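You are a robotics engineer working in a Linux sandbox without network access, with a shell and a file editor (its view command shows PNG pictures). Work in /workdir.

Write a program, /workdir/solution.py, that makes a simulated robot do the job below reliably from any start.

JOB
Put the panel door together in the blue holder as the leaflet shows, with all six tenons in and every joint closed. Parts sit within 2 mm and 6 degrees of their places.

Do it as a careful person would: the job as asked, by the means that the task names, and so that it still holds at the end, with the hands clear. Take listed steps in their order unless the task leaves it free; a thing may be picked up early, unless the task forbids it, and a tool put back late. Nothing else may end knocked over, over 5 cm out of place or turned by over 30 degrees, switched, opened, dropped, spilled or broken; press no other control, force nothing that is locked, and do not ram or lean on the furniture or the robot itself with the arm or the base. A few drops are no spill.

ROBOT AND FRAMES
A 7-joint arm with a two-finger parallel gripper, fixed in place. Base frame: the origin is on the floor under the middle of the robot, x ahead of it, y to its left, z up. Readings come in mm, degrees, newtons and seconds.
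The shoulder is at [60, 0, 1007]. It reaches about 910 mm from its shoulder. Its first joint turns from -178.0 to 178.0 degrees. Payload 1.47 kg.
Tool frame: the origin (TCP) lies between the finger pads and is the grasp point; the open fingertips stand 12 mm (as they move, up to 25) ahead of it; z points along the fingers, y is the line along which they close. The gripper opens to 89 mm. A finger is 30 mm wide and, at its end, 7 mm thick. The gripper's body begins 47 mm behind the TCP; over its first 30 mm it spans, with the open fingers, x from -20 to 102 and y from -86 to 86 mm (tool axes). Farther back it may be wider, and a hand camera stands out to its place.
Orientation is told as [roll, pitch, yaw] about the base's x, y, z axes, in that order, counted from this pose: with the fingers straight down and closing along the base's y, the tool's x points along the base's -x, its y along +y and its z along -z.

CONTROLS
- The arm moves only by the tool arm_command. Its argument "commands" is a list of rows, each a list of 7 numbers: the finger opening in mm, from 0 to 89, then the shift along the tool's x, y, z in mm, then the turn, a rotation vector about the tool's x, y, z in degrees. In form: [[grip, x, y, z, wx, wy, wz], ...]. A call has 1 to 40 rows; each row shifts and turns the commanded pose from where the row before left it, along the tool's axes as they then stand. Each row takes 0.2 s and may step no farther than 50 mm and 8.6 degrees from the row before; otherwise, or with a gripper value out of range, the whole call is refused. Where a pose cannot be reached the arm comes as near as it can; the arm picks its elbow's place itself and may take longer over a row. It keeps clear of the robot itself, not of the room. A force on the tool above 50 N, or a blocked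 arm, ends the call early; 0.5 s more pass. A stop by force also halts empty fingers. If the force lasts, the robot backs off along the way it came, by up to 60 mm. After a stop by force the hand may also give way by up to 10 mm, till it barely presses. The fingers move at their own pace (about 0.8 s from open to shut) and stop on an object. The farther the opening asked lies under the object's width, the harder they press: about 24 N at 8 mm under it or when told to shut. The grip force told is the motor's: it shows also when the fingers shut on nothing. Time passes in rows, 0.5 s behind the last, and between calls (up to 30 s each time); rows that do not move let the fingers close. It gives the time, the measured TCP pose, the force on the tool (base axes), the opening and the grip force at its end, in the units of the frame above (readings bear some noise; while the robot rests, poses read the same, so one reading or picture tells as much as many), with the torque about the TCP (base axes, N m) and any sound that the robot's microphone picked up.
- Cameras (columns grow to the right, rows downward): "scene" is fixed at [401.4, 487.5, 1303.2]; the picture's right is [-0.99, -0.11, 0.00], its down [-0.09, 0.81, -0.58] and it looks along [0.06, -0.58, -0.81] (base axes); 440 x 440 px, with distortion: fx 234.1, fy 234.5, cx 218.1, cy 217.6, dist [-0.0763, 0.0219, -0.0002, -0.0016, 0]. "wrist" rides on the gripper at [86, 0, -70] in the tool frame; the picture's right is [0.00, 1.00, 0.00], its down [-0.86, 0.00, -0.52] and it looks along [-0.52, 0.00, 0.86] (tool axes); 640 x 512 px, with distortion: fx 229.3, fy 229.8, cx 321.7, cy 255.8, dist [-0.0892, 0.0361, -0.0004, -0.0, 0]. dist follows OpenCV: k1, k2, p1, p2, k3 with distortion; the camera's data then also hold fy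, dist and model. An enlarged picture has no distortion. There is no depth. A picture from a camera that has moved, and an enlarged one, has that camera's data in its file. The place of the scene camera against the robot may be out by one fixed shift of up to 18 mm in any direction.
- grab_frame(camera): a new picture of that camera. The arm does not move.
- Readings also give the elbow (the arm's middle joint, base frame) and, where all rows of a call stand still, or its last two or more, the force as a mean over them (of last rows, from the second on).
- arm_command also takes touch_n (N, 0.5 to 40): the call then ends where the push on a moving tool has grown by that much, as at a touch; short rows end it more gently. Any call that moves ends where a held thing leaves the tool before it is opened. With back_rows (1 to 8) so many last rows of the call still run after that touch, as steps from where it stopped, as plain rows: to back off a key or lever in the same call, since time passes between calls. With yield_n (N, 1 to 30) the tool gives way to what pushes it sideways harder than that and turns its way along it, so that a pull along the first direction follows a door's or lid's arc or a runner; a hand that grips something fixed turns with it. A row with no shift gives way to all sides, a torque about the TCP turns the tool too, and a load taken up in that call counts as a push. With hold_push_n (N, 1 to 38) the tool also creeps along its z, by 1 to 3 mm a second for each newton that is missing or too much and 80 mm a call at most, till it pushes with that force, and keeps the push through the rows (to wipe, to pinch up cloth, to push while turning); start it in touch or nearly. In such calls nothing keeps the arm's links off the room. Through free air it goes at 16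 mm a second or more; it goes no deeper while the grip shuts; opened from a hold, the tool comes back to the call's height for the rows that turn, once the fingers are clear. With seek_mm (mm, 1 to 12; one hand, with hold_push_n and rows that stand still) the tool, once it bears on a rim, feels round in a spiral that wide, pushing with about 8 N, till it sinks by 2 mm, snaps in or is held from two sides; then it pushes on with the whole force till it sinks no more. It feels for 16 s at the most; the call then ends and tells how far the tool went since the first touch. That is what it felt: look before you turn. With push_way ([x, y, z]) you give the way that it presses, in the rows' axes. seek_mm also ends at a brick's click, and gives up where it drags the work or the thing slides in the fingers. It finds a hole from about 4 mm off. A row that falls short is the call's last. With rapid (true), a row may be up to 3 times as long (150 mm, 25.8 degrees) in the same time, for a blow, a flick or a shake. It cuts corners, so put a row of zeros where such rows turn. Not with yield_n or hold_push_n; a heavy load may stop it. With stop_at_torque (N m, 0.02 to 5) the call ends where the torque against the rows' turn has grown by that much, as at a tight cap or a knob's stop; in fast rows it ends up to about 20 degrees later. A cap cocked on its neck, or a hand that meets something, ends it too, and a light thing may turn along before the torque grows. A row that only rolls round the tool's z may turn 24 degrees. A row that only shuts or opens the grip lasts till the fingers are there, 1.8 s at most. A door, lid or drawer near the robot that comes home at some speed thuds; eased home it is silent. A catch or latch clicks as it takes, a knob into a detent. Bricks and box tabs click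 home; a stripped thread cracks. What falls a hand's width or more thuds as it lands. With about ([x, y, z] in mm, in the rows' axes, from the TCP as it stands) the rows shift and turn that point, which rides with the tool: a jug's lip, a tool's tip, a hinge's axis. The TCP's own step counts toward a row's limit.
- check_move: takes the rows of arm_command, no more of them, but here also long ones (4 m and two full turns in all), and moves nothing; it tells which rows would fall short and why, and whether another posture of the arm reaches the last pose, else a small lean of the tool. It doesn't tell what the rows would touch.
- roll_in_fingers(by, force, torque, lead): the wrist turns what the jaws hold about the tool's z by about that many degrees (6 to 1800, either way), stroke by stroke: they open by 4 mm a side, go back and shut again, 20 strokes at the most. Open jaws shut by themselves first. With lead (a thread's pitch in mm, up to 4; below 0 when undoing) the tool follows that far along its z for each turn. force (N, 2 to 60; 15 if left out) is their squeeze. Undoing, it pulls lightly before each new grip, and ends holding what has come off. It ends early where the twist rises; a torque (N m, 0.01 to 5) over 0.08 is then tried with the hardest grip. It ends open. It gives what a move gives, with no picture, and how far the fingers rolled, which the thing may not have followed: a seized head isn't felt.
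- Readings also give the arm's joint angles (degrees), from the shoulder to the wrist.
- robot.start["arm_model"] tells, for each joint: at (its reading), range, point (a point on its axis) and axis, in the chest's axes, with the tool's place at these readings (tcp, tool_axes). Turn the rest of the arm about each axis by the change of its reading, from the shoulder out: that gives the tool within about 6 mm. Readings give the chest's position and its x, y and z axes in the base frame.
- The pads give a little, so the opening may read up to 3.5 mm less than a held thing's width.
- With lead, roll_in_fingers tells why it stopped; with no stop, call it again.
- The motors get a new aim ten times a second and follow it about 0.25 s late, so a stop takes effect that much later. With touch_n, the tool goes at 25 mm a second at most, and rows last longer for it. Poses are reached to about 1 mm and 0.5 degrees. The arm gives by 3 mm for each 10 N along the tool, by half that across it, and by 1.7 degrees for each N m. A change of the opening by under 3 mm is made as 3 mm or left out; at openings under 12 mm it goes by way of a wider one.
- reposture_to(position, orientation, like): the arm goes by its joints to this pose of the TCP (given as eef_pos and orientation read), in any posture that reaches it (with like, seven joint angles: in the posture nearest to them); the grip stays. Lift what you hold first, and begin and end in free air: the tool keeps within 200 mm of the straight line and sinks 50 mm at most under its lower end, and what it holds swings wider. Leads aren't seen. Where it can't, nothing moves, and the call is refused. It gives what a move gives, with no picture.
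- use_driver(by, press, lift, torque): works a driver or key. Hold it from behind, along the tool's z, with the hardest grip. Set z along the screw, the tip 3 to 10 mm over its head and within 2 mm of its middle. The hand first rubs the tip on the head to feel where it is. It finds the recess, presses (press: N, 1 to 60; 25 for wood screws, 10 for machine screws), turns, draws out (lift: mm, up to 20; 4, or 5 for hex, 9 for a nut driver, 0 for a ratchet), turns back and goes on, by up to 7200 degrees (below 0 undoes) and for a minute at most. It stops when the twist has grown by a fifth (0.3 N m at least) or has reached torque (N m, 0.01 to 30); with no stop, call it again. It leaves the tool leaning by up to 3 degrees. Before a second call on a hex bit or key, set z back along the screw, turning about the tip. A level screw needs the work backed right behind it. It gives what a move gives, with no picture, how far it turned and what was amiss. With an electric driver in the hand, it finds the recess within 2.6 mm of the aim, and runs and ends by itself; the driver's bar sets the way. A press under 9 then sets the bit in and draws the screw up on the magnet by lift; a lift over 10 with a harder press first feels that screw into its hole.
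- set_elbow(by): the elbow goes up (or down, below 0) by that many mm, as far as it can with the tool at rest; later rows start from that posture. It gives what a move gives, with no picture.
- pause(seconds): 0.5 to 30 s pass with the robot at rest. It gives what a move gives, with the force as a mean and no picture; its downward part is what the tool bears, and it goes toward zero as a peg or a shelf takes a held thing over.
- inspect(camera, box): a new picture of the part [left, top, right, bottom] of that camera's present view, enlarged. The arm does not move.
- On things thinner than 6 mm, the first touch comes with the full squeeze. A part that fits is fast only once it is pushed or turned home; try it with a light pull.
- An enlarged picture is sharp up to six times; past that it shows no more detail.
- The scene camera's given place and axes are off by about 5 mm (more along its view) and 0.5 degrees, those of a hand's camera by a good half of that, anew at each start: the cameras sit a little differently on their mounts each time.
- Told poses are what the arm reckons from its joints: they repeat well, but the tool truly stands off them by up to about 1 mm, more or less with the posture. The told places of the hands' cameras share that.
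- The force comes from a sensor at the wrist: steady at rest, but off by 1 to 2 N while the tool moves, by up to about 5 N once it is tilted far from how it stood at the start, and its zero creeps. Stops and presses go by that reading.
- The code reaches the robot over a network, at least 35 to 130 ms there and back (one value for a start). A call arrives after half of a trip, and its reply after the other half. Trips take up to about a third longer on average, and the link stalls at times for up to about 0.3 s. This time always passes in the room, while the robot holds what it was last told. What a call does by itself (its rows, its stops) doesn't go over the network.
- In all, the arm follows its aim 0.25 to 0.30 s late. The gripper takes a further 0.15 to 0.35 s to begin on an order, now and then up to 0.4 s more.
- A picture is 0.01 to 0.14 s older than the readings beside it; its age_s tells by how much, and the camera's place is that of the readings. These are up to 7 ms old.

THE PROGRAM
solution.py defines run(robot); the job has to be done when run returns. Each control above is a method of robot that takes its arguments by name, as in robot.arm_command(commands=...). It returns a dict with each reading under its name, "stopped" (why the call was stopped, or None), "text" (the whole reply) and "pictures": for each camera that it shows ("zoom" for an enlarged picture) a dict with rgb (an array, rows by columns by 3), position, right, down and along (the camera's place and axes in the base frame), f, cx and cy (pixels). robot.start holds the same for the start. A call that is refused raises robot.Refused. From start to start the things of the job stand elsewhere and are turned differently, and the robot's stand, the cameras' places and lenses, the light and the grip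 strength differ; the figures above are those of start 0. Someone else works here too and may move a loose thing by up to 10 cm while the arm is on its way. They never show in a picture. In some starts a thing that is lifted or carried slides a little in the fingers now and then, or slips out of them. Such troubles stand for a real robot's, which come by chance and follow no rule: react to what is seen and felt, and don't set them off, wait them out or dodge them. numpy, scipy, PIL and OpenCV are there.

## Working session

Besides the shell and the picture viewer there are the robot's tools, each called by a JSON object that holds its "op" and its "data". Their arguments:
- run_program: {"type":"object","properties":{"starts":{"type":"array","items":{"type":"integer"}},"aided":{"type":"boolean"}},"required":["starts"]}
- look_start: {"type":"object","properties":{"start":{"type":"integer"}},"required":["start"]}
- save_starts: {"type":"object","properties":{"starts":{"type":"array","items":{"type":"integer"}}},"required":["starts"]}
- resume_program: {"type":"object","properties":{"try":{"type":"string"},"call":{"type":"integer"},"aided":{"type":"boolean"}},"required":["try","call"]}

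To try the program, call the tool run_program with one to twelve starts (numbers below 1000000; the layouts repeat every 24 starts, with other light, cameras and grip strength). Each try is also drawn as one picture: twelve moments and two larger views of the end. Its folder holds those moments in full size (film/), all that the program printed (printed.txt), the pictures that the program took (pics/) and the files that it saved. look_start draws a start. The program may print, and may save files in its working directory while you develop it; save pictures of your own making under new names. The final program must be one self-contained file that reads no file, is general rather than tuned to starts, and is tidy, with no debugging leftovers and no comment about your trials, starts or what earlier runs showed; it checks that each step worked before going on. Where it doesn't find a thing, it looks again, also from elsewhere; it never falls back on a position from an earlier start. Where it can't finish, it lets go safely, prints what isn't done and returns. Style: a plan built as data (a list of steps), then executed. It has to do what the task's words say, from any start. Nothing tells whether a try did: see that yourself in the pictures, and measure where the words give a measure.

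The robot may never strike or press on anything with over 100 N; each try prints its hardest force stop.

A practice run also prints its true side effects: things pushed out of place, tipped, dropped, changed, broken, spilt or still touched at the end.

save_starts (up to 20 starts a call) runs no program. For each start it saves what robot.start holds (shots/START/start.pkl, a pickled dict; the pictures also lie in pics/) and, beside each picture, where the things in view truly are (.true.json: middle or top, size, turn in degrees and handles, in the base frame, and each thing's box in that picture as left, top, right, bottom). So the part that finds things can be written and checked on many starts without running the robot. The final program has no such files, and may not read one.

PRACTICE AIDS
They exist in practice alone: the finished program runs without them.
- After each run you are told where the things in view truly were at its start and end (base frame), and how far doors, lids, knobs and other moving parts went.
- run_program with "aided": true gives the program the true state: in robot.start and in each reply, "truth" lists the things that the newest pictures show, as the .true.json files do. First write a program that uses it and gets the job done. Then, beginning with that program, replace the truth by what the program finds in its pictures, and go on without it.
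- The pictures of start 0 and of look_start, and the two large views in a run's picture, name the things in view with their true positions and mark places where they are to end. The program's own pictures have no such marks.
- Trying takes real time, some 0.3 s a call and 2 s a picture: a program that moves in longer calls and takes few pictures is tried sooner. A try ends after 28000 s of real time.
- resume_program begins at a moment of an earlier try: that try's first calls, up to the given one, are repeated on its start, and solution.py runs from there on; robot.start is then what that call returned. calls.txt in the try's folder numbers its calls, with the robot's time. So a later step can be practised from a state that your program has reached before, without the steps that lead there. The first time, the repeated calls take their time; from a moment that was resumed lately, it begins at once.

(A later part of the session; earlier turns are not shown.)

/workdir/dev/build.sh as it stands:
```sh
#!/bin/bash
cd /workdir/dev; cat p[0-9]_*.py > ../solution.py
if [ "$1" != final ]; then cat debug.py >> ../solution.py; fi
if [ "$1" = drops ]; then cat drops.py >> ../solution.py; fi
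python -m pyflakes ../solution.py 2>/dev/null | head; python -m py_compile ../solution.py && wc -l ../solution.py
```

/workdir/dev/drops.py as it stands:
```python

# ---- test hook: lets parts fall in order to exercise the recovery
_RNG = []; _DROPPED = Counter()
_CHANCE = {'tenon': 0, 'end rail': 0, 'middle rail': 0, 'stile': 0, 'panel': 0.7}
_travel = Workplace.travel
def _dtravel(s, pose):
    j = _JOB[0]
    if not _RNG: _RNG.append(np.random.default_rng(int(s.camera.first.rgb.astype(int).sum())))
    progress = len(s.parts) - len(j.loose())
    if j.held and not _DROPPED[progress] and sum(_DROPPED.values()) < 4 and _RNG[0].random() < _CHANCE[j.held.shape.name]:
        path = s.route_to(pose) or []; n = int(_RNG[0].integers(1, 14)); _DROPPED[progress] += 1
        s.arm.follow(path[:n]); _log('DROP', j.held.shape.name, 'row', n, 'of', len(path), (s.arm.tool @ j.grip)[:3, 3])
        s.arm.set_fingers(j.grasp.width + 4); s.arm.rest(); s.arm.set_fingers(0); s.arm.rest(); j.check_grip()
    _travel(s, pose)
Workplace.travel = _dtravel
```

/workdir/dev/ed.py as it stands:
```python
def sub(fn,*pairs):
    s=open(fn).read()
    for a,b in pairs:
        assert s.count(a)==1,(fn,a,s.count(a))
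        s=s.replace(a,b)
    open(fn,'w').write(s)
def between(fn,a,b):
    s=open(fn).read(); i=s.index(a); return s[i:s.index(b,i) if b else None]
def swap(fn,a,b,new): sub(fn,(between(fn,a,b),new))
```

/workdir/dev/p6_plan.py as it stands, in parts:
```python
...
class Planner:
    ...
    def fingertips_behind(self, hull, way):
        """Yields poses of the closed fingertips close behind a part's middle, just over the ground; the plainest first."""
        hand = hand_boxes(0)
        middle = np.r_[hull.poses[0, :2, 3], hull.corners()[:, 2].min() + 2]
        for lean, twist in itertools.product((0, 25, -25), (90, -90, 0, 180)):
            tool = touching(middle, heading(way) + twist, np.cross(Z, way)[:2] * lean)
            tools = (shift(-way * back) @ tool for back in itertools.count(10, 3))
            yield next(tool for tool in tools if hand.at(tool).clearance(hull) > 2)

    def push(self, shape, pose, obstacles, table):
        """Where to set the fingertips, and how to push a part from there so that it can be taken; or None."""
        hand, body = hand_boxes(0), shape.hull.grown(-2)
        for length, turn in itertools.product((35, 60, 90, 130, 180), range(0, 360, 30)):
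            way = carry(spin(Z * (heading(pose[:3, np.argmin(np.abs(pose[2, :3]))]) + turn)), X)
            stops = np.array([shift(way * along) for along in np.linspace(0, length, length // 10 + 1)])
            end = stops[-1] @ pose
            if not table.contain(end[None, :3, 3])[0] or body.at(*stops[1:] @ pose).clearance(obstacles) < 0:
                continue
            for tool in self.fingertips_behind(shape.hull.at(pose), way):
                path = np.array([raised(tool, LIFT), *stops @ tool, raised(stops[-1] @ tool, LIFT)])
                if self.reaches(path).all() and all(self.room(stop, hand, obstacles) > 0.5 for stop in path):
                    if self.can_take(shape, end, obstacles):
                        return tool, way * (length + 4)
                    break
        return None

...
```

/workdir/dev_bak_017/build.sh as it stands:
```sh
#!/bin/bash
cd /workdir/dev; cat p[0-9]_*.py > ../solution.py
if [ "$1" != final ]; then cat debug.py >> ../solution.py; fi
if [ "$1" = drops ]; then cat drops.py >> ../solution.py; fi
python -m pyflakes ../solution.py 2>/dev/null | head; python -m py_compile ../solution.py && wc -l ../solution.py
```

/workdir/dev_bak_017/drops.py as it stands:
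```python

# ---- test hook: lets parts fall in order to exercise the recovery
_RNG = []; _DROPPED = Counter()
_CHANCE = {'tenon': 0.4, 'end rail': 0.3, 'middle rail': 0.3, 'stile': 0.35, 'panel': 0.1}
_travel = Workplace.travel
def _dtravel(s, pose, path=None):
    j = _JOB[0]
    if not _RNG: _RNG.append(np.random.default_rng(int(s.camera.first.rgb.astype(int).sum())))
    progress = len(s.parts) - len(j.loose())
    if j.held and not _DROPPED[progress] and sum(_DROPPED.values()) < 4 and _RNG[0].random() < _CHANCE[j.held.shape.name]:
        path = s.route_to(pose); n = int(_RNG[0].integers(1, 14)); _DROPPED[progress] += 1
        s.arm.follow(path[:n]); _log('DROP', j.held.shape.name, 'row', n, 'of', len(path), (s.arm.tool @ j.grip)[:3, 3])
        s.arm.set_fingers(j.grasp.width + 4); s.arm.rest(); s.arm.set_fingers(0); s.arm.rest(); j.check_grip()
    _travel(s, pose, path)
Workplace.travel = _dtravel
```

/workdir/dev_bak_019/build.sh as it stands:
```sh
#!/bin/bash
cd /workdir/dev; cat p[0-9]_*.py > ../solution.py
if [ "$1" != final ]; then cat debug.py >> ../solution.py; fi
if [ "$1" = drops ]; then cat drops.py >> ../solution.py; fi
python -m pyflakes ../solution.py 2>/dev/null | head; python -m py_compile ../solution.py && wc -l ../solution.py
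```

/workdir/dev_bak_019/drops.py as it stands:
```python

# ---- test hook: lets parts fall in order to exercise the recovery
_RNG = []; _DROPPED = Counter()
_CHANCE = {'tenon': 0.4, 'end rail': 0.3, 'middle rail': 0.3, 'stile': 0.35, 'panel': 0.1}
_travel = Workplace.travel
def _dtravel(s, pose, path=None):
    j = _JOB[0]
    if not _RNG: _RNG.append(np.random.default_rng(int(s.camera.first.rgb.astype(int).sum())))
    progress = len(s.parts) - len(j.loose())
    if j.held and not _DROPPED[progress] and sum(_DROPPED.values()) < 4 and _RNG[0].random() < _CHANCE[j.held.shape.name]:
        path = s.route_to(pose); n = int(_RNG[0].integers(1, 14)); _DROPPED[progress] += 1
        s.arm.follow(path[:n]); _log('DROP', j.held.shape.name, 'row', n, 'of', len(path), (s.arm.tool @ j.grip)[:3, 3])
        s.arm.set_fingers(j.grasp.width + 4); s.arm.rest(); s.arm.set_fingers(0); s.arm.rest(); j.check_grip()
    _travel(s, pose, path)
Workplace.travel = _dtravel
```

```bash
cd /workdir; cat dev/p7_look.py
```

```text
# ---------------------------------------------------------------- looking

KIT = {STILE: 2, MIDDLE_RAIL: 1, END_RAIL: 2, PANEL: 2, TENON: 6}
RAILS = (END_RAIL, MIDDLE_RAIL)
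# Places over the table for wide views: x and y in the holder's frame, and the tool's outward lean.
STATIONS = [(300, -170, 15), (140, -100, 22), (-40, -110, 28), (-230, -70, 35), (-400, -130, 30), (-260, -250, 15)]
MORE_STATIONS = [(-330, 20, 20), (-130, 60, 10), (90, 60, 10), (330, 30, 20), (170, -270, 0), (-60, -270, 0)]
STATION_HEIGHT = 300.0
# The empty hand passes over the tallest loose part, since that may have been moved.
TRAVEL_HEIGHT = 160.0


class Camera:
    """The wrist camera, with what has been learnt about its mount and its colours."""

    def __init__(self, arm):
        self.arm, self.mount, self.board_tint = arm, np.eye(4), (-0.05, -0.1)
        self.first = self.view(arm.robot.start["pictures"]["wrist"])

    def view(self, picture):
        return View(picture, self.arm.tool, self.arm.gap + 1, self)

    def wide(self):
        return self.view(self.arm.robot.grab_frame(camera="wrist")["pictures"]["wrist"])

    def zoom(self, points):
        """An enlarged view of as many of the points as the camera has before it."""
        size = np.array(self.first.rgb.shape[1::-1])
        pixels = np.clip(self.first.project(carry(self.first.tool @ inverse(self.arm.tool), points)), 0, size)
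        half = size / 2 * np.clip(((np.ptp(pixels, axis=0) + 16) / size).max(), 1 / 6, 1)
        middle = np.clip((pixels.min(0) + pixels.max(0)) / 2, half, size - half)
        box = np.r_[middle - half, middle + half].round().astype(int).tolist()
        return self.view(self.arm.robot.inspect(camera="wrist", box=box)["pictures"]["zoom"])

    def calibrate(self, holder, views):
        """Finds the mount from the fixtures and the open fingers; returns the holder's pose, or None."""
        fit = fit_edges(FIXTURES, holder, views, (3, 3, 5, 0.2, 0.1, 0.4, 3, 3, 5, 0.3, 0.3, 0.3))
        self.mount = fit.mount @ self.mount
        fingers = self.zoom(carry(self.arm.tool, FINGERS.edges.reshape(-1, 3)))
        fingers.hand = Boxes()
        for spread in (2.5, 0.5):
            pads = fit_edges(FINGERS, fingers.tool, [fingers], [spread] * 3 + [0.01] * 3)
            held = 0.01 if pads.support > 0.85 else spread
            if pads.support > 0.85:
                self.mount = inverse(pads.pose) @ fingers.tool @ self.mount
            fit = fit_edges(FIXTURES, levelled(fit.pose), views,
                            [spread] * 3 + [0.1, 0.05, 0.3] + [held] * 3 + [0.3] * 3)
            self.mount = fit.mount @ self.mount
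        if fit.support < 0.6:
            self.mount = np.eye(4)
            return None
        bare = carry(fit.pose, [(x, y, BOARD_TOP) for x in range(-200, 200, 10) for y in (-60, 60, 85)])
        self.board_tint = np.median(np.concatenate(
            [tints(sample(view.smoothed, view.project(bare)))[view.sees(bare, Boxes())] for view in views]), axis=0)
        return levelled(fit.pose)


def levelled(pose, limit=1.5):
    """The pose with one axis set truly upright, if it nearly is."""
    axis = pose[:3, np.argmax(np.abs(pose[2, :3]))]
    axis = axis * np.sign(axis[2])
    tilt = angle_between(axis, Z)
    turn = spin(unit(np.cross(axis, Z)) * tilt * (tilt < limit))
    return frame((turn @ pose)[:3, :3], pose[:3, 3])


def leeway(shape, length, lengthwise=1):
    """The spread of a pose that moves the shape's corners by about that length, or more along its long sides."""
    return np.r_[length * np.where(shape.half > 50, lengthwise, 1),
                 np.degrees(0.7 * length / np.sqrt((shape.half ** 2).sum() - shape.half ** 2))]


def around(point, size):
    return point + CORNERS * size


@dataclass(eq=False)
class Part:
    shape: Shape
    pose: np.ndarray
    seat: object = None

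    @property
    def hull(self):
        return self.shape.hull.at(self.pose)


class Workplace:
    """What is known about the things on the table, and the ways to learn it."""

    def __init__(self, arm):
        self.arm, self.camera, self.planner = arm, Camera(arm), Planner(arm.kinematics)
        self.holder = self.leaflet = None
        self.parts = []
        self.load = Boxes()

    def things(self, *without):
        things = [(shape, self.holder) for shape in (HOLDER, RACKS, BOARD)]
        if self.leaflet is not None:
            things.append((LEAFLET, self.leaflet))
        return things + [(part.shape, part.pose) for part in self.parts if part not in without]

    def screens(self, *without):
        return sum((shape.solid.at(pose) for shape, pose in self.things(*without)), Boxes())

    def obstacles(self, *without):
        solids = [(shape.hull if shape in KIT else shape.solid).at(pose) for shape, pose in self.things(*without)]
        return sum(solids, FURNITURE.at(self.holder))

    def route_to(self, pose):
        carried = hand_boxes(self.arm.gap) + self.load
        if self.arm.opening > self.arm.gap + 3 or not len(self.load.poses):
            carried = carried + finger_boxes(self.arm.opening)
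        far = np.linalg.norm((pose - self.arm.aim)[:2, 3]) > 100 and not len(self.load.poses)
        return self.planner.route(self.arm.aim, pose, carried, self.obstacles(),
                                  self.holder[2, 3] + TRAVEL_HEIGHT * far)

    def travel(self, pose):
        """Goes to a pose by a free way; by way of a place high over the table if the arm is in a corner."""
        for again in (False, True):
            if again or self.arm.is_wound_up():
                self.rise()
            path = self.route_to(pose)
            if path and self.arm.follow(path + [pose]):
                self.arm.resync()
                return self.arm.keep_elbow_up()
            if path and self.arm.stopped:
                raise Setback(f"the arm was stopped on its way ({self.arm.stopped})")
        raise Setback("there is no free way for the hand")

    def outlook(self, place, lean):
        """The tool over a place, leaning away from the robot, with its camera on the far side."""
        bearing = self.arm.kinematics.bearing(place)
        return self.planner.within_reach(tool_pose(place, bearing + 180, carry(spin(Z * bearing), -Y * lean)[:2]))

    def stations(self, places=STATIONS):
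        poses = [self.outlook(carry(self.holder, (x, y, STATION_HEIGHT)), lean) for x, y, lean in places]
        return [pose for pose in poses if self.planner.room(pose, hand_boxes(WIDE_OPEN), self.obstacles()) > 12]

    def wide_views(self, places=STATIONS):
        self.arm.opening = WIDE_OPEN
        stations, views = self.stations(places), []
        if stations and distance(self.arm.aim, stations[-1])[0] < distance(self.arm.aim, stations[0])[0]:
            stations.reverse()
        for station in stations:
            self.travel(station)
            views.append(self.camera.wide())
        return views

    def close_views(self, points):
        """Enlarged views of the points, from the two nearest stations that have them in sight."""
        def remoteness(station):
            local = carry(self.camera.first.tool @ inverse(station), points)
            eye = carry(station, CAMERA_PLACE)
            hidden = ~self.camera.first.sees(local, Boxes()) | self.screens().hide(points, eye)
            return np.linalg.norm(points.mean(0) - eye) + 500 * hidden.mean()

        views = []
        for station in sorted(self.stations(STATIONS + MORE_STATIONS), key=remoteness)[:2]:
            self.travel(station)
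            views.append(self.camera.zoom(points))
        return views

    def look_at(self, point, tool, size, height=110):
        """An enlarged view round a point, with the tool turned as given and as near as is safe."""
        for extra in range(0, 240, 20):
            pose = self.planner.within_reach(shift(point - carry(tool, (0.4 * extra, 0, height + extra))) @ tool)
            if self.planner.room(pose, hand_boxes(self.arm.opening), self.obstacles()) > 15:
                self.travel(pose)
                return self.camera.zoom(around(point, size))
        raise Setback("there is no room for a close look")

    def rise(self, radius=415, bearing=8):
        """Lifts the hand over everything, then takes it by the joints to a place over the table."""
        place = self.arm.kinematics.shoulder + carry(spin(Z * bearing), (radius, 0, 85))
        if self.holder is not None:
            swing = np.linalg.norm(self.load.corners(), axis=1).max(initial=0)
            place[2] = max(place[2], self.obstacles().corners()[:, 2].max() + swing + 85)
        top = self.planner.within_reach(raised(self.arm.aim, max(0, place[2] - self.arm.aim[2, 3])))
        self.arm.move(top, touch_n=15)
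        if self.arm.stopped or self.arm.tool[2, 3] < place[2] - 40:
            raise Setback("the hand cannot be lifted")
        self.arm.reposture(self.outlook(place, 15))

    def find_fixtures(self):
        """Finds the holder and calibrates the camera on it; returns the wide views taken for that."""
        for radius, bearing in itertools.product((415, 330, 520), (8, 35, -20, 65, -50)):
            self.rise(radius, bearing)
            self.holder = find_holder(self.camera.wide())
            if self.holder is not None:
                views = self.wide_views()
                self.holder = self.camera.calibrate(self.holder, views)
                if self.holder is not None:
                    return views
        raise Setback("the holder was not found")

    def missing(self, *shapes):
        return sum(KIT[shape] for shape in shapes) - sum(part.shape in shapes for part in self.parts)

    def is_gone(self, part, views):
        """Whether the views show the part's place without its colour and without its edges."""
        fill = Evidence(views, part.shape, self.things(part)).fill(part.shape, part.pose)
        if fill is None or part.shape is TENON:
            return (fill or 0) < -0.4
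        return fill < 0.1 and (not part.seat or fit_edges(
            part.shape, part.pose, views, leeway(part.shape, 1), self.screens(part)).support < 0.5)

    def forget_moved(self, views):
        """Forgets the parts that the views show to be gone; tells whether there were any."""
        gone = [part for part in self.parts if self.is_gone(part, views)]
        self.parts = [part for part in self.parts if part not in gone]
        return bool(gone)

    def check_places(self):
        """Raises a setback if a part in sight has left its place."""
        wide = [self.camera.wide()]
        for part in self.parts:
            if self.is_gone(part, wide) and self.is_gone(part, [self.camera.zoom(part.hull.corners())]):
                self.parts.remove(part)
                raise Setback(f"the {part.shape.name} has been moved")

    def take_stock(self, likely):
        """Brings the list of parts up to date. Places where a shape is likely to be are looked at first."""
        views = self.find_fixtures() if self.holder is None else self.wide_views()
        self.leaflet = next((pose for pose in (find_leaflet(views, self.holder), self.leaflet)
                             if pose is not None), None)
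        self.forget_moved(views)
        for shape, poses in [(TENON, TENON_SOCKETS), (PANEL, PANEL_SLOTS), *likely]:
            self.look_for(shape, [self.holder @ pose for pose in poses])
        self.search_table(views, only_sure=True)
        if self.missing(*KIT):
            self.search_table(views + self.wide_views(MORE_STATIONS), only_sure=False)

    def look_for(self, shape, poses):
        """Adds the parts that close views show at these poses."""
        def vacant(pose):
            return self.missing(shape) and all(distance(part.pose, pose)[0] > 12 for part in self.parts)

        poses = list(filter(vacant, poses))
        views = poses and self.close_views(carry(shift(Z * 3), shape.hull.at(*poses).corners()))
        # A panel may lean either way in its slot.
        tilts = [shift(Z * -55) @ spin(X * tilt) @ shift(Z * 55) for tilt in ((0, 4, -4) if shape is PANEL else (0,))]
        for pose in poses:
            fit = max((fit_edges(shape, pose @ tilt, views, leeway(shape, 1.2, 4), self.screens()) for tilt in tilts),
                      key=lambda fit: fit.merit)
            if fit.sure and fit.support > 0.68 and fit.points > 40 and vacant(fit.pose):
                self.parts.append(Part(shape, levelled(fit.pose)))

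    def search_table(self, views, only_sure):
        """Adds the missing parts that the wide views show anywhere on the table."""
        found = []
        for shapes in ((STILE,), RAILS, (PANEL,), (TENON,)):
            while self.missing(*shapes) and (part := self.find(shapes[0], views, only_sure)):
                found.append(part)
                self.parts.append(part)
        for part in found:
            if part.shape is STILE:
                self.tell_mortises(part)
        second_grooves = {part: self.tell_grooves(part) for part in found if part.shape is END_RAIL}
        if second_grooves and self.missing(MIDDLE_RAIL):
            likeliest = max(second_grooves, key=second_grooves.get)
            if second_grooves[likeliest] > 0.6 or self.missing(END_RAIL) < 0:
                likeliest.shape = MIDDLE_RAIL

    def find(self, shape, views, only_sure):
        """A part of that shape that is not known yet, or None. Pale ones are confirmed from near by."""
        step = max(3.0, 0.7 * shape.half.min())
        top = TABLE_TOP + step + min(130, 2 * shape.half.max() + 25)
        points = carry(self.holder, np.mgrid[-460:520:step, -280:330:step, TABLE_TOP + 2:top:step].reshape(3, -1).T)
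        evidence, doubtful = Evidence(views, shape, self.things()), []
        for blob in evidence.blobs(points, step, 8 * shape.half.prod())[:8]:
            fit, best_views = self.search(shape, evidence, blob), views
            if fit and fit.support > 0.5 and shape.colour == "pale":
                middle, size = fit.pose[:3, 3], shape.half.max() + 10
                best_views = self.close_views(around(middle, size))
                close = Evidence(best_views, shape, self.things())
                seeds = close.hull(points[np.linalg.norm(points - middle, axis=1) < size])
                fit = self.search(shape, close, seeds, fit.pose)
            if fit and fit.support > 0.6:
                part = Part(shape, fit.pose)
                fit = self.refit(part, best_views, shape.plain)
                if fit.sure:
                    return part
                doubtful.append((fit.merit, part))
        return None if only_sure or not doubtful else max(doubtful, key=lambda pair: pair[0])[1]

    def search(self, shape, evidence, seeds, *guesses):
        """The best fit of the shape to its colour about these points or at the guessed poses, or None."""
        fits = [fit_edges(shape.plain, pose, evidence.views, leeway(shape, 2, 3), evidence.solid)
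                for pose in [*guesses, *evidence.search(shape, seeds, self.holder[2, 3] + TABLE_TOP)]]
        table = OVER_THE_TABLE.grown(30).at(self.holder)
        fits = [fit for fit in fits if table.contain(fit.pose[None, :3, 3])[0]
                and (evidence.fill(shape, fit.pose) or 0) > (0.1 if shape is TENON else 0.45)]
        return max(fits, key=lambda fit: fit.support * evidence.cover(shape, fit.pose[None])[0][0], default=None)

    def slot_votes(self, part, slots, turn):
        """Takes one close view of a part's slotted face after another.

        After each it yields, for the part's pose and for that pose turned, how many points
        of the slots have been in sight, and what share of them showed.
        """
        def slant(station):
            return -abs(unit(carry(station, CAMERA_PLACE) - part.pose[:3, 3]) @ part.pose[:3, 2])

        shape, screens, votes = part.shape, self.screens(part), np.zeros((2, 2))
        for station in sorted(self.stations(), key=slant):
            self.travel(station)
            views = [self.camera.zoom(carry(part.pose, CORNERS * np.minimum(shape.half, 65)))]
            pose = fit_edges(shape.plain, part.pose, views, leeway(shape, 1.5), screens).pose
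            votes += [edge_votes(shape, slots, side, views, screens) for side in (pose, pose @ turn)]
            yield votes[:, 0], votes[:, 1] / np.maximum(votes[:, 0], 1)

    def tell_mortises(self, stile):
        """Turns a stile's pose so that its mortises are where the views show them."""
        lead, turn = 0, spin(X * 180)
        for seen, shares in self.slot_votes(stile, STILE_SLOTS, turn):
            lead = (seen * (shares - 0.5)) @ (1, -1)
            if abs(lead) > 20 + 0.15 * seen.sum():
                break
        if lead < 0:
            stile.pose = stile.pose @ turn

    def tell_grooves(self, rail):
        """Turns a rail's pose so that it has a groove where an end rail has; returns how clearly a second shows."""
        shares, turn = np.zeros(2), spin(Z * 180)
        for count, (seen, shares) in enumerate(self.slot_votes(rail, RAIL_GROOVE, turn)):
            if count and seen.min() >= 10 and np.abs(shares - 0.45).min() > 0.2 and shares.max() > 0.45:
                break
        if shares[1] > shares[0]:
            rail.pose = rail.pose @ turn
        return shares.min()

    def refit(self, part, views, shape):
        """Fits a loose part anew. One that rests on a known top is level, and its height is known."""
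        def bottom(pose):
            return shape.hull.at(pose).corners()[:, 2].min() - self.holder[2, 3]

        screens = self.screens(part)
        spread = leeway(shape, 1.2, 4)
        free = fit_edges(shape, part.pose, views, spread, screens)
        part.pose, pose = free.pose, levelled(free.pose, 4)
        upright = np.abs(pose[2, :3]) > 0.9999
        x, y, _ = carry(inverse(self.holder), pose[:3, 3])
        floor = min((level for level in LEVELS if level <= BOARD_TOP or FIXTURES.solid.contain([(x, y, level - 1)])[0]),
                    key=lambda level: abs(level - bottom(pose)))
        if upright.any() and abs(floor - bottom(pose)) < 4.4:
            spread = np.r_[np.where(upright, 0.25, 0.8), np.where(upright, spread[3:], 0.05)]
            if shape is PANEL:
                spread[3] = 1.5
            resting = fit_edges(shape, raised(pose, floor - bottom(pose)), views, spread, screens)
            if resting.support > free.support - 0.1:
                part.pose = raised(resting.pose, max(0, floor - bottom(resting.pose)))
        return free

    def examine(self, part, tool, contact):
        """Measures a part closely, ending with the hand before it. Tool and contact are in the part's frame."""
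        shape, tool = part.shape, part.pose @ tool
        long = shape is STILE and abs(part.pose[2, 0]) < 0.5
        spots = carry(part.pose, [X * 150, X * -150] if long else [contact])
        size = min(shape.half.max() + 6, 45)
        views = [self.look_at(spot, tool, size, 90) for spot in self.nearest_first(spots)]
        self.check_places()
        self.travel(backed(tool))
        views.append(self.camera.zoom(around(carry(part.pose, contact), size)))
        whole = self.refit(part, views, shape)
        fits = [fit_edges(shape, part.pose, [view], leeway(shape, 0.4), self.screens(part)) for view in views]
        if whole.weakest < 0.3 or fits[-1].points < 20 or any(fit.support < 0.65 for fit in fits if fit.points >= 20):
            self.parts.remove(part)
            raise Setback(f"the {shape.name} is not where it was")

    def measure_mouth(self, mouth, tool, height):
        """Looks at one place where a part is to enter; returns how it stands off the drawing, or None."""
        hosts = [part for part in self.parts if part.seat and part.hull.grown(10).contain([mouth])[0]]
        host = assembly([(part.shape, part.seat.pose) for part in hosts] or [(HOLDER, np.eye(4))])
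        view = self.look_at(mouth, tool, (28, 28, 10), height)
        fit = fit_edges(host, self.holder, [view], (1.4, 1.2, 0.25, 0.15, 0.2, 0.5),
                        self.screens(*hosts).grown(-0.3), frame(self.holder[:3, :3], mouth))
        if fit.support > 0.55 and fit.weakest > 0.3:
            return fit.pose @ inverse(self.holder)
        self.check_places()
        return None

    def measure_seat(self, seat, tool):
        """Looks at what is to take a part; returns how it stands off the drawing."""
        mouths = np.array(self.nearest_first(carry(self.holder, seat.mouths)))
        # Seen from as far as the held part's end will be, errors of the camera's mount cancel out.
        height = np.linalg.norm(raised(tool, seat.depth + 14)[:3, 3] - mouths.mean(0))
        offsets = [offset for mouth in mouths if (offset := self.measure_mouth(mouth, tool, height)) is not None]
        if len(offsets) < 2:
            return next(iter(offsets), np.eye(4))
        seen = np.array([carry(offset, mouth) for offset, mouth in zip(offsets, mouths)])
        yaw = heading(seen[1] - seen[0]) - heading(mouths[1] - mouths[0])
        return shift(seen.mean(0)) @ spin(Z * yaw) @ shift(-mouths.mean(0))

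    def nearest_first(self, points):
        return sorted(points, key=lambda point: np.linalg.norm(point - self.arm.aim[:3, 3]))
```

```bash
cd /workdir; cat dev/p2_arm.py; cat dev/t13.py
```

```text
# ---------------------------------------------------------------- arm and hand

TOOL_DOWN = frame(np.diag([-1.0, 1.0, -1.0]))
WIDE_OPEN = 89.0
CAMERA_PLACE = np.array([86.0, 0.0, -70.0])
HAND_BODY = Boxes.spanning(
    (-20, 20, -50, 50, -77, -47), (-36, 36, -50, 50, -150, -77), (-64, -30, -16, 16, -125, -80),
    (-46, 46, -46, 46, -290, -150))
HAND_CAMERA = Boxes.spanning((72, 106, -15, 15, -100, -64), (30, 85, -7, 7, -135, -85))


def fingertip(opening):
    """How far the fingertips stand ahead of the TCP; they swing on 55 mm links."""
    return np.sqrt(55.0 ** 2 - (opening / 2 - 8.9) ** 2) - 29.8


def finger_boxes(opening):
    pad, tip = opening / 2, fingertip(opening)
    finger = [(15, pad, pad + 7, tip - 12, tip), (15, pad, pad + 12, tip - 37, tip - 12),
              (16, pad, pad + 26, tip - 60, tip - 37), (14, 20, max(pad + 42, 68), -100, tip - 52)]
    return Boxes.spanning(*[(-x, x, side * y0, side * y1, z0, z1)
                            for x, y0, y1, z0, z1 in finger for side in (1, -1)])


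def hand_boxes(opening):
    return finger_boxes(opening) + HAND_BODY + HAND_CAMERA


def tool_pose(place, yaw, lean=(0, 0)):
    """The tool turned about the vertical, then leant by a horizontal rotation vector."""
    return shift(place) @ spin([*lean, 0]) @ spin(Z * yaw) @ TOOL_DOWN


def yaw_of(tools):
    return np.degrees(np.arctan2(-tools[..., 1, 0] - tools[..., 0, 1], tools[..., 1, 1] - tools[..., 0, 0]))


def lean_of(tools):
    return np.degrees(np.arccos(np.clip(-tools[..., 2, 2], -1, 1)))


def straight(start, end, step=40.0, turn=7.5):
    """Evenly spaced poses after the start, up to the end."""
    change = difference(start, end)
    count = int(max(np.linalg.norm(change[:3]) / step, np.linalg.norm(change[3:]) / turn)) + 1
    return [start @ nudge(change * (i + 1) / count) for i in range(count)]


def nearest_on(path, pose):
    """The pose on the path that is nearest to a given one, or that one if it lies well off the path."""
    fine = [path[0]] + [stop for pair in zip(path, path[1:]) for stop in straight(*pair, 0.5, 0.2)]
    best = min(fine, key=lambda stop: np.abs((stop - pose) * (200, 200, 200, 1)).sum())
    return best if np.all(np.less(distance(best, pose), (4, 1.5))) else pose


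class Kinematics:
    """What the arm can reach, from the model that the robot tells."""

    def __init__(self, start):
        model = start["arm_model"]
        chest = frame(np.transpose(start["chest axes"]), start["chest position"])
        self.rest = np.array(model["at"])
        self.limits = np.array(model["range"])
        self.points = carry(chest, model["point"])
        self.axes = unit(np.array(model["axis"]) @ chest[:3, :3].T)
        self.tool = chest @ frame(np.transpose(model["tool_axes"]), model["tcp"])
        self.shoulder, elbow, wrist = self.points[[1, 3, 5]]
        self.span = np.linalg.norm(elbow - self.shoulder) + np.linalg.norm(wrist - elbow)
        wrist = carry(inverse(self.tool), wrist)
        self.wrist_back, self.wrist_aside = -wrist[2], np.linalg.norm(wrist[:2])

    def bearing(self, places):
        return heading(places[..., :2] - self.shoulder[:2])

    def twist(self, tools):
        """The tool's yaw, counted from where its camera faces away from the robot."""
        return wrap(yaw_of(tools) - self.bearing(tools[..., :3, 3]) - 180)

    def wrist(self, tools):
        along = tools[..., :3, 2]
        hub = tools[..., :3, 3] - along * self.wrist_back
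        inward = self.shoulder - hub
        return hub + unit(inward - along * (inward * along).sum(-1, keepdims=True)) * self.wrist_aside

    def overreach(self, tools):
        """How much too far from the shoulder the wrist would be; below zero, how much too near."""
        length = np.linalg.norm(self.wrist(tools) - self.shoulder, axis=-1)
        return length - np.clip(length, 225, self.span - 12)

    def forearm(self, pose):
        """A box around the wrist and the near half of the forearm."""
        wrist = self.wrist(pose)
        along = unit(self.shoulder + Z * 100 - wrist)
        across = unit(np.cross(Z, along))
        axes = np.c_[along, across, np.cross(along, across)]
        return Boxes(frame(axes, wrist + along * 70), (120, 70, 52))

    def forward(self, joints):
        chain, points, axes = np.eye(4), [], []
        for point, axis, angle in zip(self.points, self.axes, joints - self.rest):
            points.append(carry(chain, point))
            axes.append(chain[:3, :3] @ axis)
            chain = chain @ shift(point) @ spin(axis * angle) @ shift(-point)
        return chain @ self.tool, np.array(points), np.array(axes)

    def elbow_up(self, pose):
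        """Joint angles that reach the pose with the elbow on top."""
        joints = np.array([self.bearing(pose[:3, 3]), 20, 0, 90, 0, 70, -self.twist(pose)], float)
        for _ in range(60):
            tool, points, axes = self.forward(joints)
            error = difference(tool, pose).reshape(2, 3) @ tool[:3, :3].T
            error = np.r_[np.degrees(error[0] / 300), error[1]]
            jacobian = np.r_[np.cross(axes, tool[:3, 3] - points).T / 300, axes.T]
            solver = jacobian.T @ np.linalg.inv(jacobian @ jacobian.T + 1e-4 * np.eye(6))
            upright = np.eye(7)[2] * -0.3 * joints[2]
            step = solver @ error + (np.eye(7) - solver @ jacobian) @ upright
            joints = np.clip(joints + step / max(1, np.abs(step).max() / 20), *self.limits.T)
        return joints

    def sweep(self, start, end):
        """Poses that lead round the robot, turning the way that the wrist allows."""
        def coordinates(pose):
            place = pose[:3, 3]
            lean = unit(np.cross(-Z, pose[:3, 2])) * lean_of(pose)
            return np.r_[np.linalg.norm(place[:2] - self.shoulder[:2]), self.bearing(place), place[2],
                         self.twist(pose), lean[:2]]

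        def pose_at(radius, bearing, height, twist, *lean):
            place = self.shoulder * (1, 1, 0) + carry(spin(Z * bearing), (radius, 0, height))
            return tool_pose(place, twist + bearing + 180, lean)

        first = coordinates(start)
        change = coordinates(end) - first
        length = np.linalg.norm([change[0], np.radians(change[1]) * first[0], change[2]])
        turn = np.linalg.norm([change[1] + change[3], *change[4:]])
        count = int(max(length / 35, turn / 7)) + 1
        return [pose_at(*first + change * (i + 1) / count) for i in range(count - 1)] + [end]


class Arm:
    """The robot's controls, in base-frame poses."""

    def __init__(self, robot):
        self.robot = robot
        self.kinematics = Kinematics(robot.start)
        self.note(robot.start)
        self.aim = self.tool
        self.opening = min(self.gap, WIDE_OPEN)

    def note(self, reply):
        turn = Rotation.from_euler("xyz", reply["orientation"], degrees=True)
        self.tool = frame(turn.as_matrix(), reply["eef_pos"]) @ TOOL_DOWN
        self.force, self.torque = np.array(reply["force"]), np.array(reply["ft_torque"])
        self.gap = reply["finger_gap"]
        self.joints = np.array(reply["joint angles"])
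        self.elbow = np.array(reply["elbow"])
        self.stopped = reply["stopped"]

    def follow(self, poses, **options):
        """Moves through the poses; returns False if the robot ended the move early."""
        path = [self.aim]
        for pose in poses:
            path += straight(path[-1], pose, 48, 8.4)
        for first in range(0, len(path) - 1, 40):
            leg = path[first:first + 41]
            rows = [[float(self.opening), *difference(a, b).tolist()] for a, b in zip(leg, leg[1:])]
            self.note(self.robot.arm_command(commands=rows, **options))
            self.aim = leg[-1]
            if self.stopped or distance(self.aim, self.tool)[0] > 12:
                self.aim = nearest_on(leg, self.tool)
                return False
        return True

    def move(self, pose, step=40.0, **options):
        return self.follow(straight(self.aim, pose, step), **options)

    def resync(self):
        """In free air the tool stands at its aim, so the reckoning may be corrected."""
        error = difference(self.aim, self.tool)
        far_off = np.linalg.norm(error[:3]) > 2 or np.linalg.norm(error[3:]) > 0.8
        self.aim = self.aim @ nudge(error * (1.0 if far_off else 0.3))

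    def settle_at(self, pose, points):
        """Goes to a pose, again while the joints' coarse steps leave these points aside; False at a touch."""
        for _ in range(4):
            if not self.follow(straight(self.aim, pose, 5) + [pose] * 2, touch_n=5):
                return False
            aside = carry(self.tool @ inverse(pose), points) - points
            if np.linalg.norm(aside[:, :2], axis=1).max() < 0.6:
                break
            self.resync()
        return True

    def is_wound_up(self):
        """Whether the shoulder or the wrist has rolled over into a posture that soon meets a joint's limit."""
        return np.abs(self.joints - self.kinematics.elbow_up(self.aim))[[0, 2, 4]].max() > 80

    def keep_elbow_up(self):
        kinematics = self.kinematics
        sag = kinematics.forward(kinematics.elbow_up(self.aim))[1][3, 2] - self.elbow[2]
        if sag > 40:
            self.note(self.robot.set_elbow(by=float(sag)))

    def set_fingers(self, opening):
        self.opening = float(np.clip(opening, 0, WIDE_OPEN))
        self.follow([self.aim] * 2)

    def rest(self):
        self.note(self.robot.pause(seconds=0.5))

    def reposture(self, pose):
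        angles = Rotation.from_matrix((pose @ TOOL_DOWN)[:3, :3]).as_euler("xyz", degrees=True)
        self.note(self.robot.reposture_to(position=pose[:3, 3].tolist(), orientation=angles.tolist(),
                                          like=self.kinematics.elbow_up(pose).tolist()))
        self.aim = pose if distance(pose, self.tool)[0] < 3 else self.tool


from st import *
rng=np.random.default_rng(int(sys.argv[2]))
j=restore(sys.argv[1],int(sys.argv[3])); W=j.place; H=W.holder
p=[p for p in j.loose() if p.shape is PANEL][0]
for q in j.loose():
    if q.shape is PANEL and q is not p: W.parts.remove(q)
n=0
while n<9:
    x,y,yaw=rng.uniform(60,480),rng.uniform(-240,200),rng.uniform(0,180)
    z=-7 if x<390 and -225<y<105 else -16
    p.pose=H@shift(x,y,z)@spin(Z*yaw)@spin(X*90)
    if PANEL.hull.at(p.pose).clearance(W.obstacles(p))<-0.1: continue
    n+=1; t0=time.time(); print('%4d %4d %3d %3d'%(x,y,z,yaw),end=' '); dry(j); sys.stdout.flush()
```

```bash
cd /workdir/dev; export PYTHONPATH=.:$PYTHONPATH; python - <<'E'
from ed import *
sub('p6_plan.py',('"""Yields poses of the closed fingertips close behind a part\'s middle, just over the ground; the plainest first."""','"""Yields poses of the closed fingertips just over the ground behind a part\'s middle, the plainest first."""'))
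E
./build.sh; cat st.py; (time timeout 560 python t13.py 021_start91 1 318) 2>&1 | tail -20
```

```text
2144 ../solution.py
from off import *
class R:
    class Refused(Exception): pass
SH={s.name:s for s in KIT}; SEATS=[q for st in PLAN for q in st.seats]
def joiner(start):
    r=R(); r.start=pickle.load(open(f'/workdir/shots/{start%24}/start.pkl','rb')); return Joiner(r)
def restore(run,n=None):
    S=pickle.load(open(f'/workdir/runs/{run}/states.pkl','rb')); s=S[-1] if n is None else [s for s in S if s['n']>=n][0]
    j=joiner(int(run.split('start')[1])); W=j.place; W.holder,W.leaflet=s['holder'],s['leaflet']; j.arm.aim=s['aim']
    W.parts=[Part(SH[n],p,None if i is None else SEATS[i]) for n,p,i in s['parts']]; return j
def why(j,part):
    P=j.planner; G=grasps_of(part.shape); c=P.posture_costs(part.shape,part.pose,LIFT); ok=np.nonzero(np.isfinite(c))[0]
    tools=part.pose@np.array([g.tool for g in G]); print(part.shape.name,part.pose[:3,3],'long axis',part.pose[:3,2],'grasps',len(G),'lean ok',(lean_of(tools)<62).sum(),'reach ok',len(ok))
    obs=j.place.obstacles(part); t=[P.tightness(tools[i],G[i],obs,LIFT) for i in ok]; good=ok[np.isfinite(t)] if len(ok) else []
    print('  free',len(good),sorted(set((int(G[i].width),int(lean_of(tools[i]))) for i in good)))
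    if len(ok) and not len(good):
        best=max(ok,key=lambda i:P.room(tools[i],hand_boxes(G[i].opening),obs)); print('  best room',P.room(tools[best],hand_boxes(G[best].opening),obs),G[best].width,lean_of(tools[best]))
        print('  ',[(s.name,round(hand_boxes(G[best].opening).at(tools[best]).clearance(s.solid.at(p)),1)) for s,p in j.place.things(part) if hand_boxes(G[best].opening).at(tools[best]).clearance(s.solid.at(p))<3])
def view_at(j,run,call,opening=89):
    fn=pic_files(run)[call]; d=json.load(open(fn[:-4]+'.json')); d['rgb']=cv2.imread(fn)[:,:,::-1].copy(); d['call']=call
    F=first_meta(run); told=frame(np.c_[d['right'],d['down'],d['along']],d['position'])
    if d['rgb'].shape[:2]==(512,640) and 'dist' in d: tool=told@F
    else:
        m=[v for f in run_fits(run) for v in f['views'] if v[0].get('call')==call]; return run_view(run,*m[0],j.camera)
    return View(d,tool,opening,j.camera)
@cache
def first_meta(run):
    m,tool,_=run_fits(run)[0]['views'][0]; return inverse(frame(np.c_[m['right'],m['down'],m['along']],m['position']))@tool
def wide_calls(run,a,b): return [int(l.split()[0]) for l in open(f'/workdir/runs/{run}/calls.txt') if 'grab_frame' in l and a<=int(l.split()[0])<=b]
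_restore=restore
def restore(run,n=None):
    S=pickle.load(open(f'/workdir/runs/{run}/states.pkl','rb')); s=S[-1] if n is None else [s for s in S if s['n']>=n][0]
    j=_restore(run,n); j.camera.mount=s['mount']; j.camera.board_tint=s['tint']; return j
def crop(v,p,r=30,scale=4):
    u=v.project(np.array([p],float))[0].round().astype(int); im=np.pad(v.rgb,((r,r),(r,r),(0,0)))
    u=np.clip(u,0,np.array(v.rgb.shape[1::-1])-1); c=im[u[1]:u[1]+2*r,u[0]:u[0]+2*r]
    return cv2.resize((255*(c[:,:,::-1]/255.)**0.7).astype(np.uint8),None,fx=scale,fy=scale,interpolation=cv2.INTER_CUBIC)
def dry(j):
    j.fit_part=lambda p,t,s: print('  FIT',p.shape.name,t.grasp.width,lean_of(p.pose@t.grasp.tool).round(),lean_of(t.tool).round(),t.grasp.contact,'%.1f'%t.cost)
    j.park=lambda p,t: print('  PARK',p.shape.name,t.grasp.width,lean_of(p.pose@t.grasp.tool).round(),lean_of(t.tool).round(),t.goal[:3,3],t.goal[2,:3],'%.1f'%t.cost)
    j.scoop_up=lambda p,c,g: print('  SCOOP',c.grasp.contact,'open %.1f lean %.0f'%(c.opening,lean_of(p.pose@c.path[0])),(p.pose@c.path[1])[:3,3],(p.pose@c.path[1])[:3,2],g[:3,3])
    j.push=lambda p,t,w: print('  PUSH',p.shape.name,lean_of(t).round(),w)
    t0=time.time()
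    try: j.advance(j.next_seats())
    except Setback as e:
        if 'dragged' not in str(e): print('  ',e,'%.0fs'%(time.time()-t0))
 463   78 -16  97    no panel can be taken as it lies 5s
 464 -173 -16  86   PUSH panel 0.0 [-63.92   3.27   0.  ]
 479 -124 -16 152    no panel can be taken as it lies 3s
 456  117 -16 176    no panel can be taken as it lies 2s
 445  136 -16  39    no panel can be taken as it lies 2s
 450  144 -16  24    no panel can be taken as it lies 2s
 314   80  -7  23   PUSH panel 0.0 [ 25.82 -58.56   0.  ]
 476 -221 -16 148   PUSH panel 0.0 [-20.06 -33.45   0.  ]
 452  156 -16 128    no panel can be taken as it lies 2s

real	0m19.283s
user	0m18.978s
sys	0m0.354s
```

```bash
cd /workdir/dev; export PYTHONPATH=.:$PYTHONPATH; python - <<'E'
from ed import *
sub('p6_plan.py',('itertools.product((35, 60, 90, 130, 180), range(0, 360, 30))','itertools.product((35, 60, 90, 130, 180, 240, 310, 390), range(0, 360, 30))'))
E
./build.sh; (time timeout 560 python t13.py 021_start91 1 318) 2>&1 | tail -20; cat debug.py
```

```text
2144 ../solution.py
 463   78 -16  97   PUSH panel 25.0 [-311.17  -42.04    0.  ]
 464 -173 -16  86   PUSH panel 0.0 [-63.92   3.27   0.  ]
 479 -124 -16 152    no panel can be taken as it lies 3s
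 456  117 -16 176    no panel can be taken as it lies 2s
 445  136 -16  39    no panel can be taken as it lies 3s
 450  144 -16  24    no panel can be taken as it lies 2s
 314   80  -7  23   PUSH panel 0.0 [ 25.82 -58.56   0.  ]
 476 -221 -16 148   PUSH panel 0.0 [-20.06 -33.45   0.  ]
 452  156 -16 128    no panel can be taken as it lies 2s

real	0m20.239s
user	0m20.149s
sys	0m0.261s


# ======== development harness (not part of the final program)
import pickle, time, sys, traceback
np.set_printoptions(precision=2, suppress=True, linewidth=200)
_LOG = []; _FITS = []; _N = [0, 0.0]; _TRUTH = {}; _PIC = {}
def _log(*a):
    line = '%03d %5.0f ' % tuple(_N) + ' '.join(str(x) for x in a)
    with open('log.txt', 'a') as f: f.write(line + '\n')
_SEEN = []; _JOB = []
def _watch(out):
    held = _JOB and _JOB[0].held
    for t in out['truth']:
        c = np.array(t['centre'], float)
        if not any(w in t['name'] for w in ('rail', 'stile', 'tenon', 'panel', 'leaflet', 'holder', 'board')): continue
        if held and held.shape.name in t['name'] and np.linalg.norm(c - (_JOB[0].arm.tool @ _JOB[0].grip)[:3, 3]) < 4: continue
        if not any(n == t['name'] and np.linalg.norm(c - p) < 2.5 for n, p in _SEEN):
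            _SEEN.append((t['name'], c))
            if _N[0] > 20: _log('TRUTH', t['name'], c, {k: v for k, v in t.items() if 'turn' in k or 'tilt' in k or 'yaw' in k})
_ji = Joiner.__init__
def _jinit(s, r): _ji(s, r); _JOB.append(s)
Joiner.__init__ = _jinit
class _Robot:
    def __init__(s, r):
        s._r = r; s.start = r.start; s.Refused = r.Refused
        if r.start.get('truth'): _watch(r.start)
    def __getattr__(s, name):
        def call(**k):
            _N[0] += 1
            try: out = getattr(s._r, name)(**k)
            except s.Refused as e:
                _log('REFUSED', name, e); raise
            _N[1] = out.get('clock', _N[1])
            for p in (out.get('pictures') or {}).values(): p['call'] = _N[0]
            if out.get('truth'): _watch(out)
            if name in ('set_elbow',): _log(name, k, out['joint angles'])
            if out.get('stopped'): _log('  stop:', out['stopped'][:150].replace('the force on the tool changed by as much as was asked; the commanded pose now lies on the row\'s line, as far along as the tool got', 'touch'), np.array(out['force']), 'gap', out['finger_gap'])
            for w in ('thud', 'click', 'sound', 'crack'):
                if w in out['text'] and name != 'inspect': _log('  SOUND', [l for l in out['text'].split('\n') if w in l][:1]); break
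            return out
        return call
_vi = View.__init__
def _vinit(s, picture, tool, opening, camera):
    _vi(s, picture, tool, opening, camera); s.meta = {k: v for k, v in picture.items() if k != 'rgb'}; s.opening = opening
View.__init__ = _vinit
_fe = fit_edges
def fit_edges(shape, pose, views, spread, screens=Boxes(), axes=None):
    f = _fe(shape, pose, views, spread, screens, axes); who = sys._getframe(1).f_code.co_name
    if who == '<listcomp>': who = sys._getframe(2).f_code.co_name
    if who == 'fits': who = 'measure_grip'
    a = pose if axes is None else axes
    d = difference(a, f.pose @ inverse(pose) @ a)
    if who == '<genexpr>': who = sys._getframe(2).f_code.co_name
    if who not in ('find_holder', 'find_leaflet', 'search', 'calibrate'):
        _log('  fit', who, shape.name, [v.meta.get('call') for v in views][-3:], d, 'sup %.2f/%.2f n %d' % (f.support, f.weakest, f.points))
    _FITS.append(dict(who=who, name=shape.name, edges=shape.edges, solid=(shape.solid.poses, shape.solid.halves), pose=pose, spread=spread, axes=axes,
                      screens=(screens.poses, screens.halves), views=[(v.meta, v.tool, v.opening) for v in views], mount=views[0].camera.mount,
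                      tint=views[0].camera.board_tint, result=f.pose, support=f.support, n=_N[0]))
    return f
def _wrap(cls, name, after):
    g = getattr(cls, name)
    def h(s, *a, **k):
        r = g(s, *a, **k); after(s, r, *a, **k); return r
    setattr(cls, name, h)
def _before(cls, name, fn):
    g = getattr(cls, name)
    def h(s, *a, **k):
        fn(s, *a, **k); return g(s, *a, **k)
    setattr(cls, name, h)
def _pp(p): return '%s@%s yaw%.0f tilt%.1f' % (p.shape.name, p.pose[:3, 3].round(1), heading(p.pose[:3, 0]), angle_between(p.pose[:3, 2], Z))
_before(Joiner, 'fit_part', lambda s, p, t, seat: _log('FIT', _pp(p), '->', seat.pose[:3, 3], 'w%d lean %.0f/%.0f cost %.1f' % (t.grasp.width, lean_of(p.pose @ t.grasp.tool), lean_of(t.tool), t.cost), t.grasp.contact))
_before(Joiner, 'park', lambda s, p, t: _log('PARK', _pp(p), '->', t.goal[:3, 3], 'w%d lean %.0f/%.0f cost %.1f' % (t.grasp.width, lean_of(p.pose @ t.grasp.tool), lean_of(t.tool), t.cost)))
_before(Workplace, 'rise', lambda s, *a: _log('RISE', s.arm.joints.round(), s.arm.aim[:3, 3].round(), len(s.load.poses)))
_before(Joiner, 'push', lambda s, p, t, w: _log('PUSH', _pp(p), w, 'lean %.0f' % lean_of(t)))
_before(Joiner, 'scoop_up', lambda s, p, c, g: _log('SCOOP', _pp(p), 'contact', c.grasp.contact, 'open %.1f lean %.0f' % (c.opening, lean_of(p.pose @ c.path[0])), '->', g[:3, 3]))
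_before(Joiner, 'take', lambda s, p, *a: _log('  closed gap', s.arm.gap, 'F', s.arm.force))
_W = [0, 0]
def _w0(s, goal, seat): _W[:] = [s.arm.force, s.arm.torque, goal]
_before(Joiner, 'enters', _w0)
_wrap(Joiner, 'enters', lambda s, r, goal, seat: _log('  enters', r))
_wrap(Joiner, 'lower', lambda s, r, h, force: _log('  lower: above %.2f' % s.above(_W[2]), 'off', (s.arm.tool @ s.grip - _W[2])[:2, 3], 'dF', (s.arm.force - _W[0]).round(1), 'dT', (s.arm.torque - _W[1]) @ s.arm.tool[:3, :3]))
_wrap(Joiner, 'wiggle', lambda s, r, rad: _log('  wiggle', rad, 'above %.2f' % s.above(_W[2]), 'dF', (s.arm.force - _W[0]).round(1), 'dT', (s.arm.torque - _W[1]) @ s.arm.tool[:3, :3]))
_before(Joiner, 'press_home', lambda s, p: _log('PRESS', _pp(p)))
_wrap(Joiner, 'release', lambda s, r, goal, sp: _log('  released', (r - goal)[:3, 3]))
_wrap(Joiner, 'pick', lambda s, r, p, g: _log('  picked gap', s.arm.gap, 'F', s.arm.force, 'q', s.arm.joints.round()))
_wrap(Arm, 'settle_at', lambda s, r, p, m: _log('  settled', (s.tool - p)[:3, 3], difference(p, s.tool)[3:]))
_wrap(Workplace, 'take_stock', lambda s, r, v: _log('STOCK', s.holder[:3, 3], s.leaflet is not None, [_pp(p) for p in s.parts if p.seat is None and (p.shape is not TENON or p.pose[2, 2] < 0.99)], len(s.parts)))
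_ev = edge_votes
def edge_votes(*a):
    r = _ev(*a); _log('  votes', r); return r
_fi = Evidence.fill
def _fill(s, shape, pose):
    r = _fi(s, shape, pose)
    if r is not None and r < 0.3 and sys._getframe(1).f_code.co_name == 'is_gone': _log('  fill', shape.name, pose[:3, 3].round(), round(r, 2))
    return r
Evidence.fill = _fill
_si = Setback.__init__
def _sinit(s, *a): _log('SETBACK', *a); _si(s, *a)
Setback.__init__ = _sinit
_run = run
def run(robot):
    t0 = time.time()
    try: _run(_Robot(robot))
    except Exception:
        _log(traceback.format_exc()); print(traceback.format_exc()[-600:])
    pickle.dump(_FITS, open('fits.pkl', 'wb')); _log('END real %.0f cpu %.0f' % (time.time() - t0, time.process_time()))
_STATES = []
def _dump(s, seats):
    W = s.place; seats_all = [q for st in PLAN for q in st.seats]
    _STATES.append(dict(n=_N[0], holder=W.holder, leaflet=W.leaflet, aim=s.arm.aim, mount=s.camera.mount, tint=s.camera.board_tint,
        parts=[(p.shape.name, p.pose, seats_all.index(p.seat) if p.seat else None) for p in W.parts]))
    pickle.dump(_STATES, open('states.pkl', 'wb'))
_before(Joiner, 'advance', _dump)
```

```bash
cd /workdir/dev; sed -i "s/^_CHANCE = .*/_CHANCE = {'tenon': 0.15, 'end rail': 0.2, 'middle rail': 0.2, 'stile': 0.4, 'panel': 0.6}/" drops.py; ./build.sh drops
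```

```text
2159 ../solution.py
```

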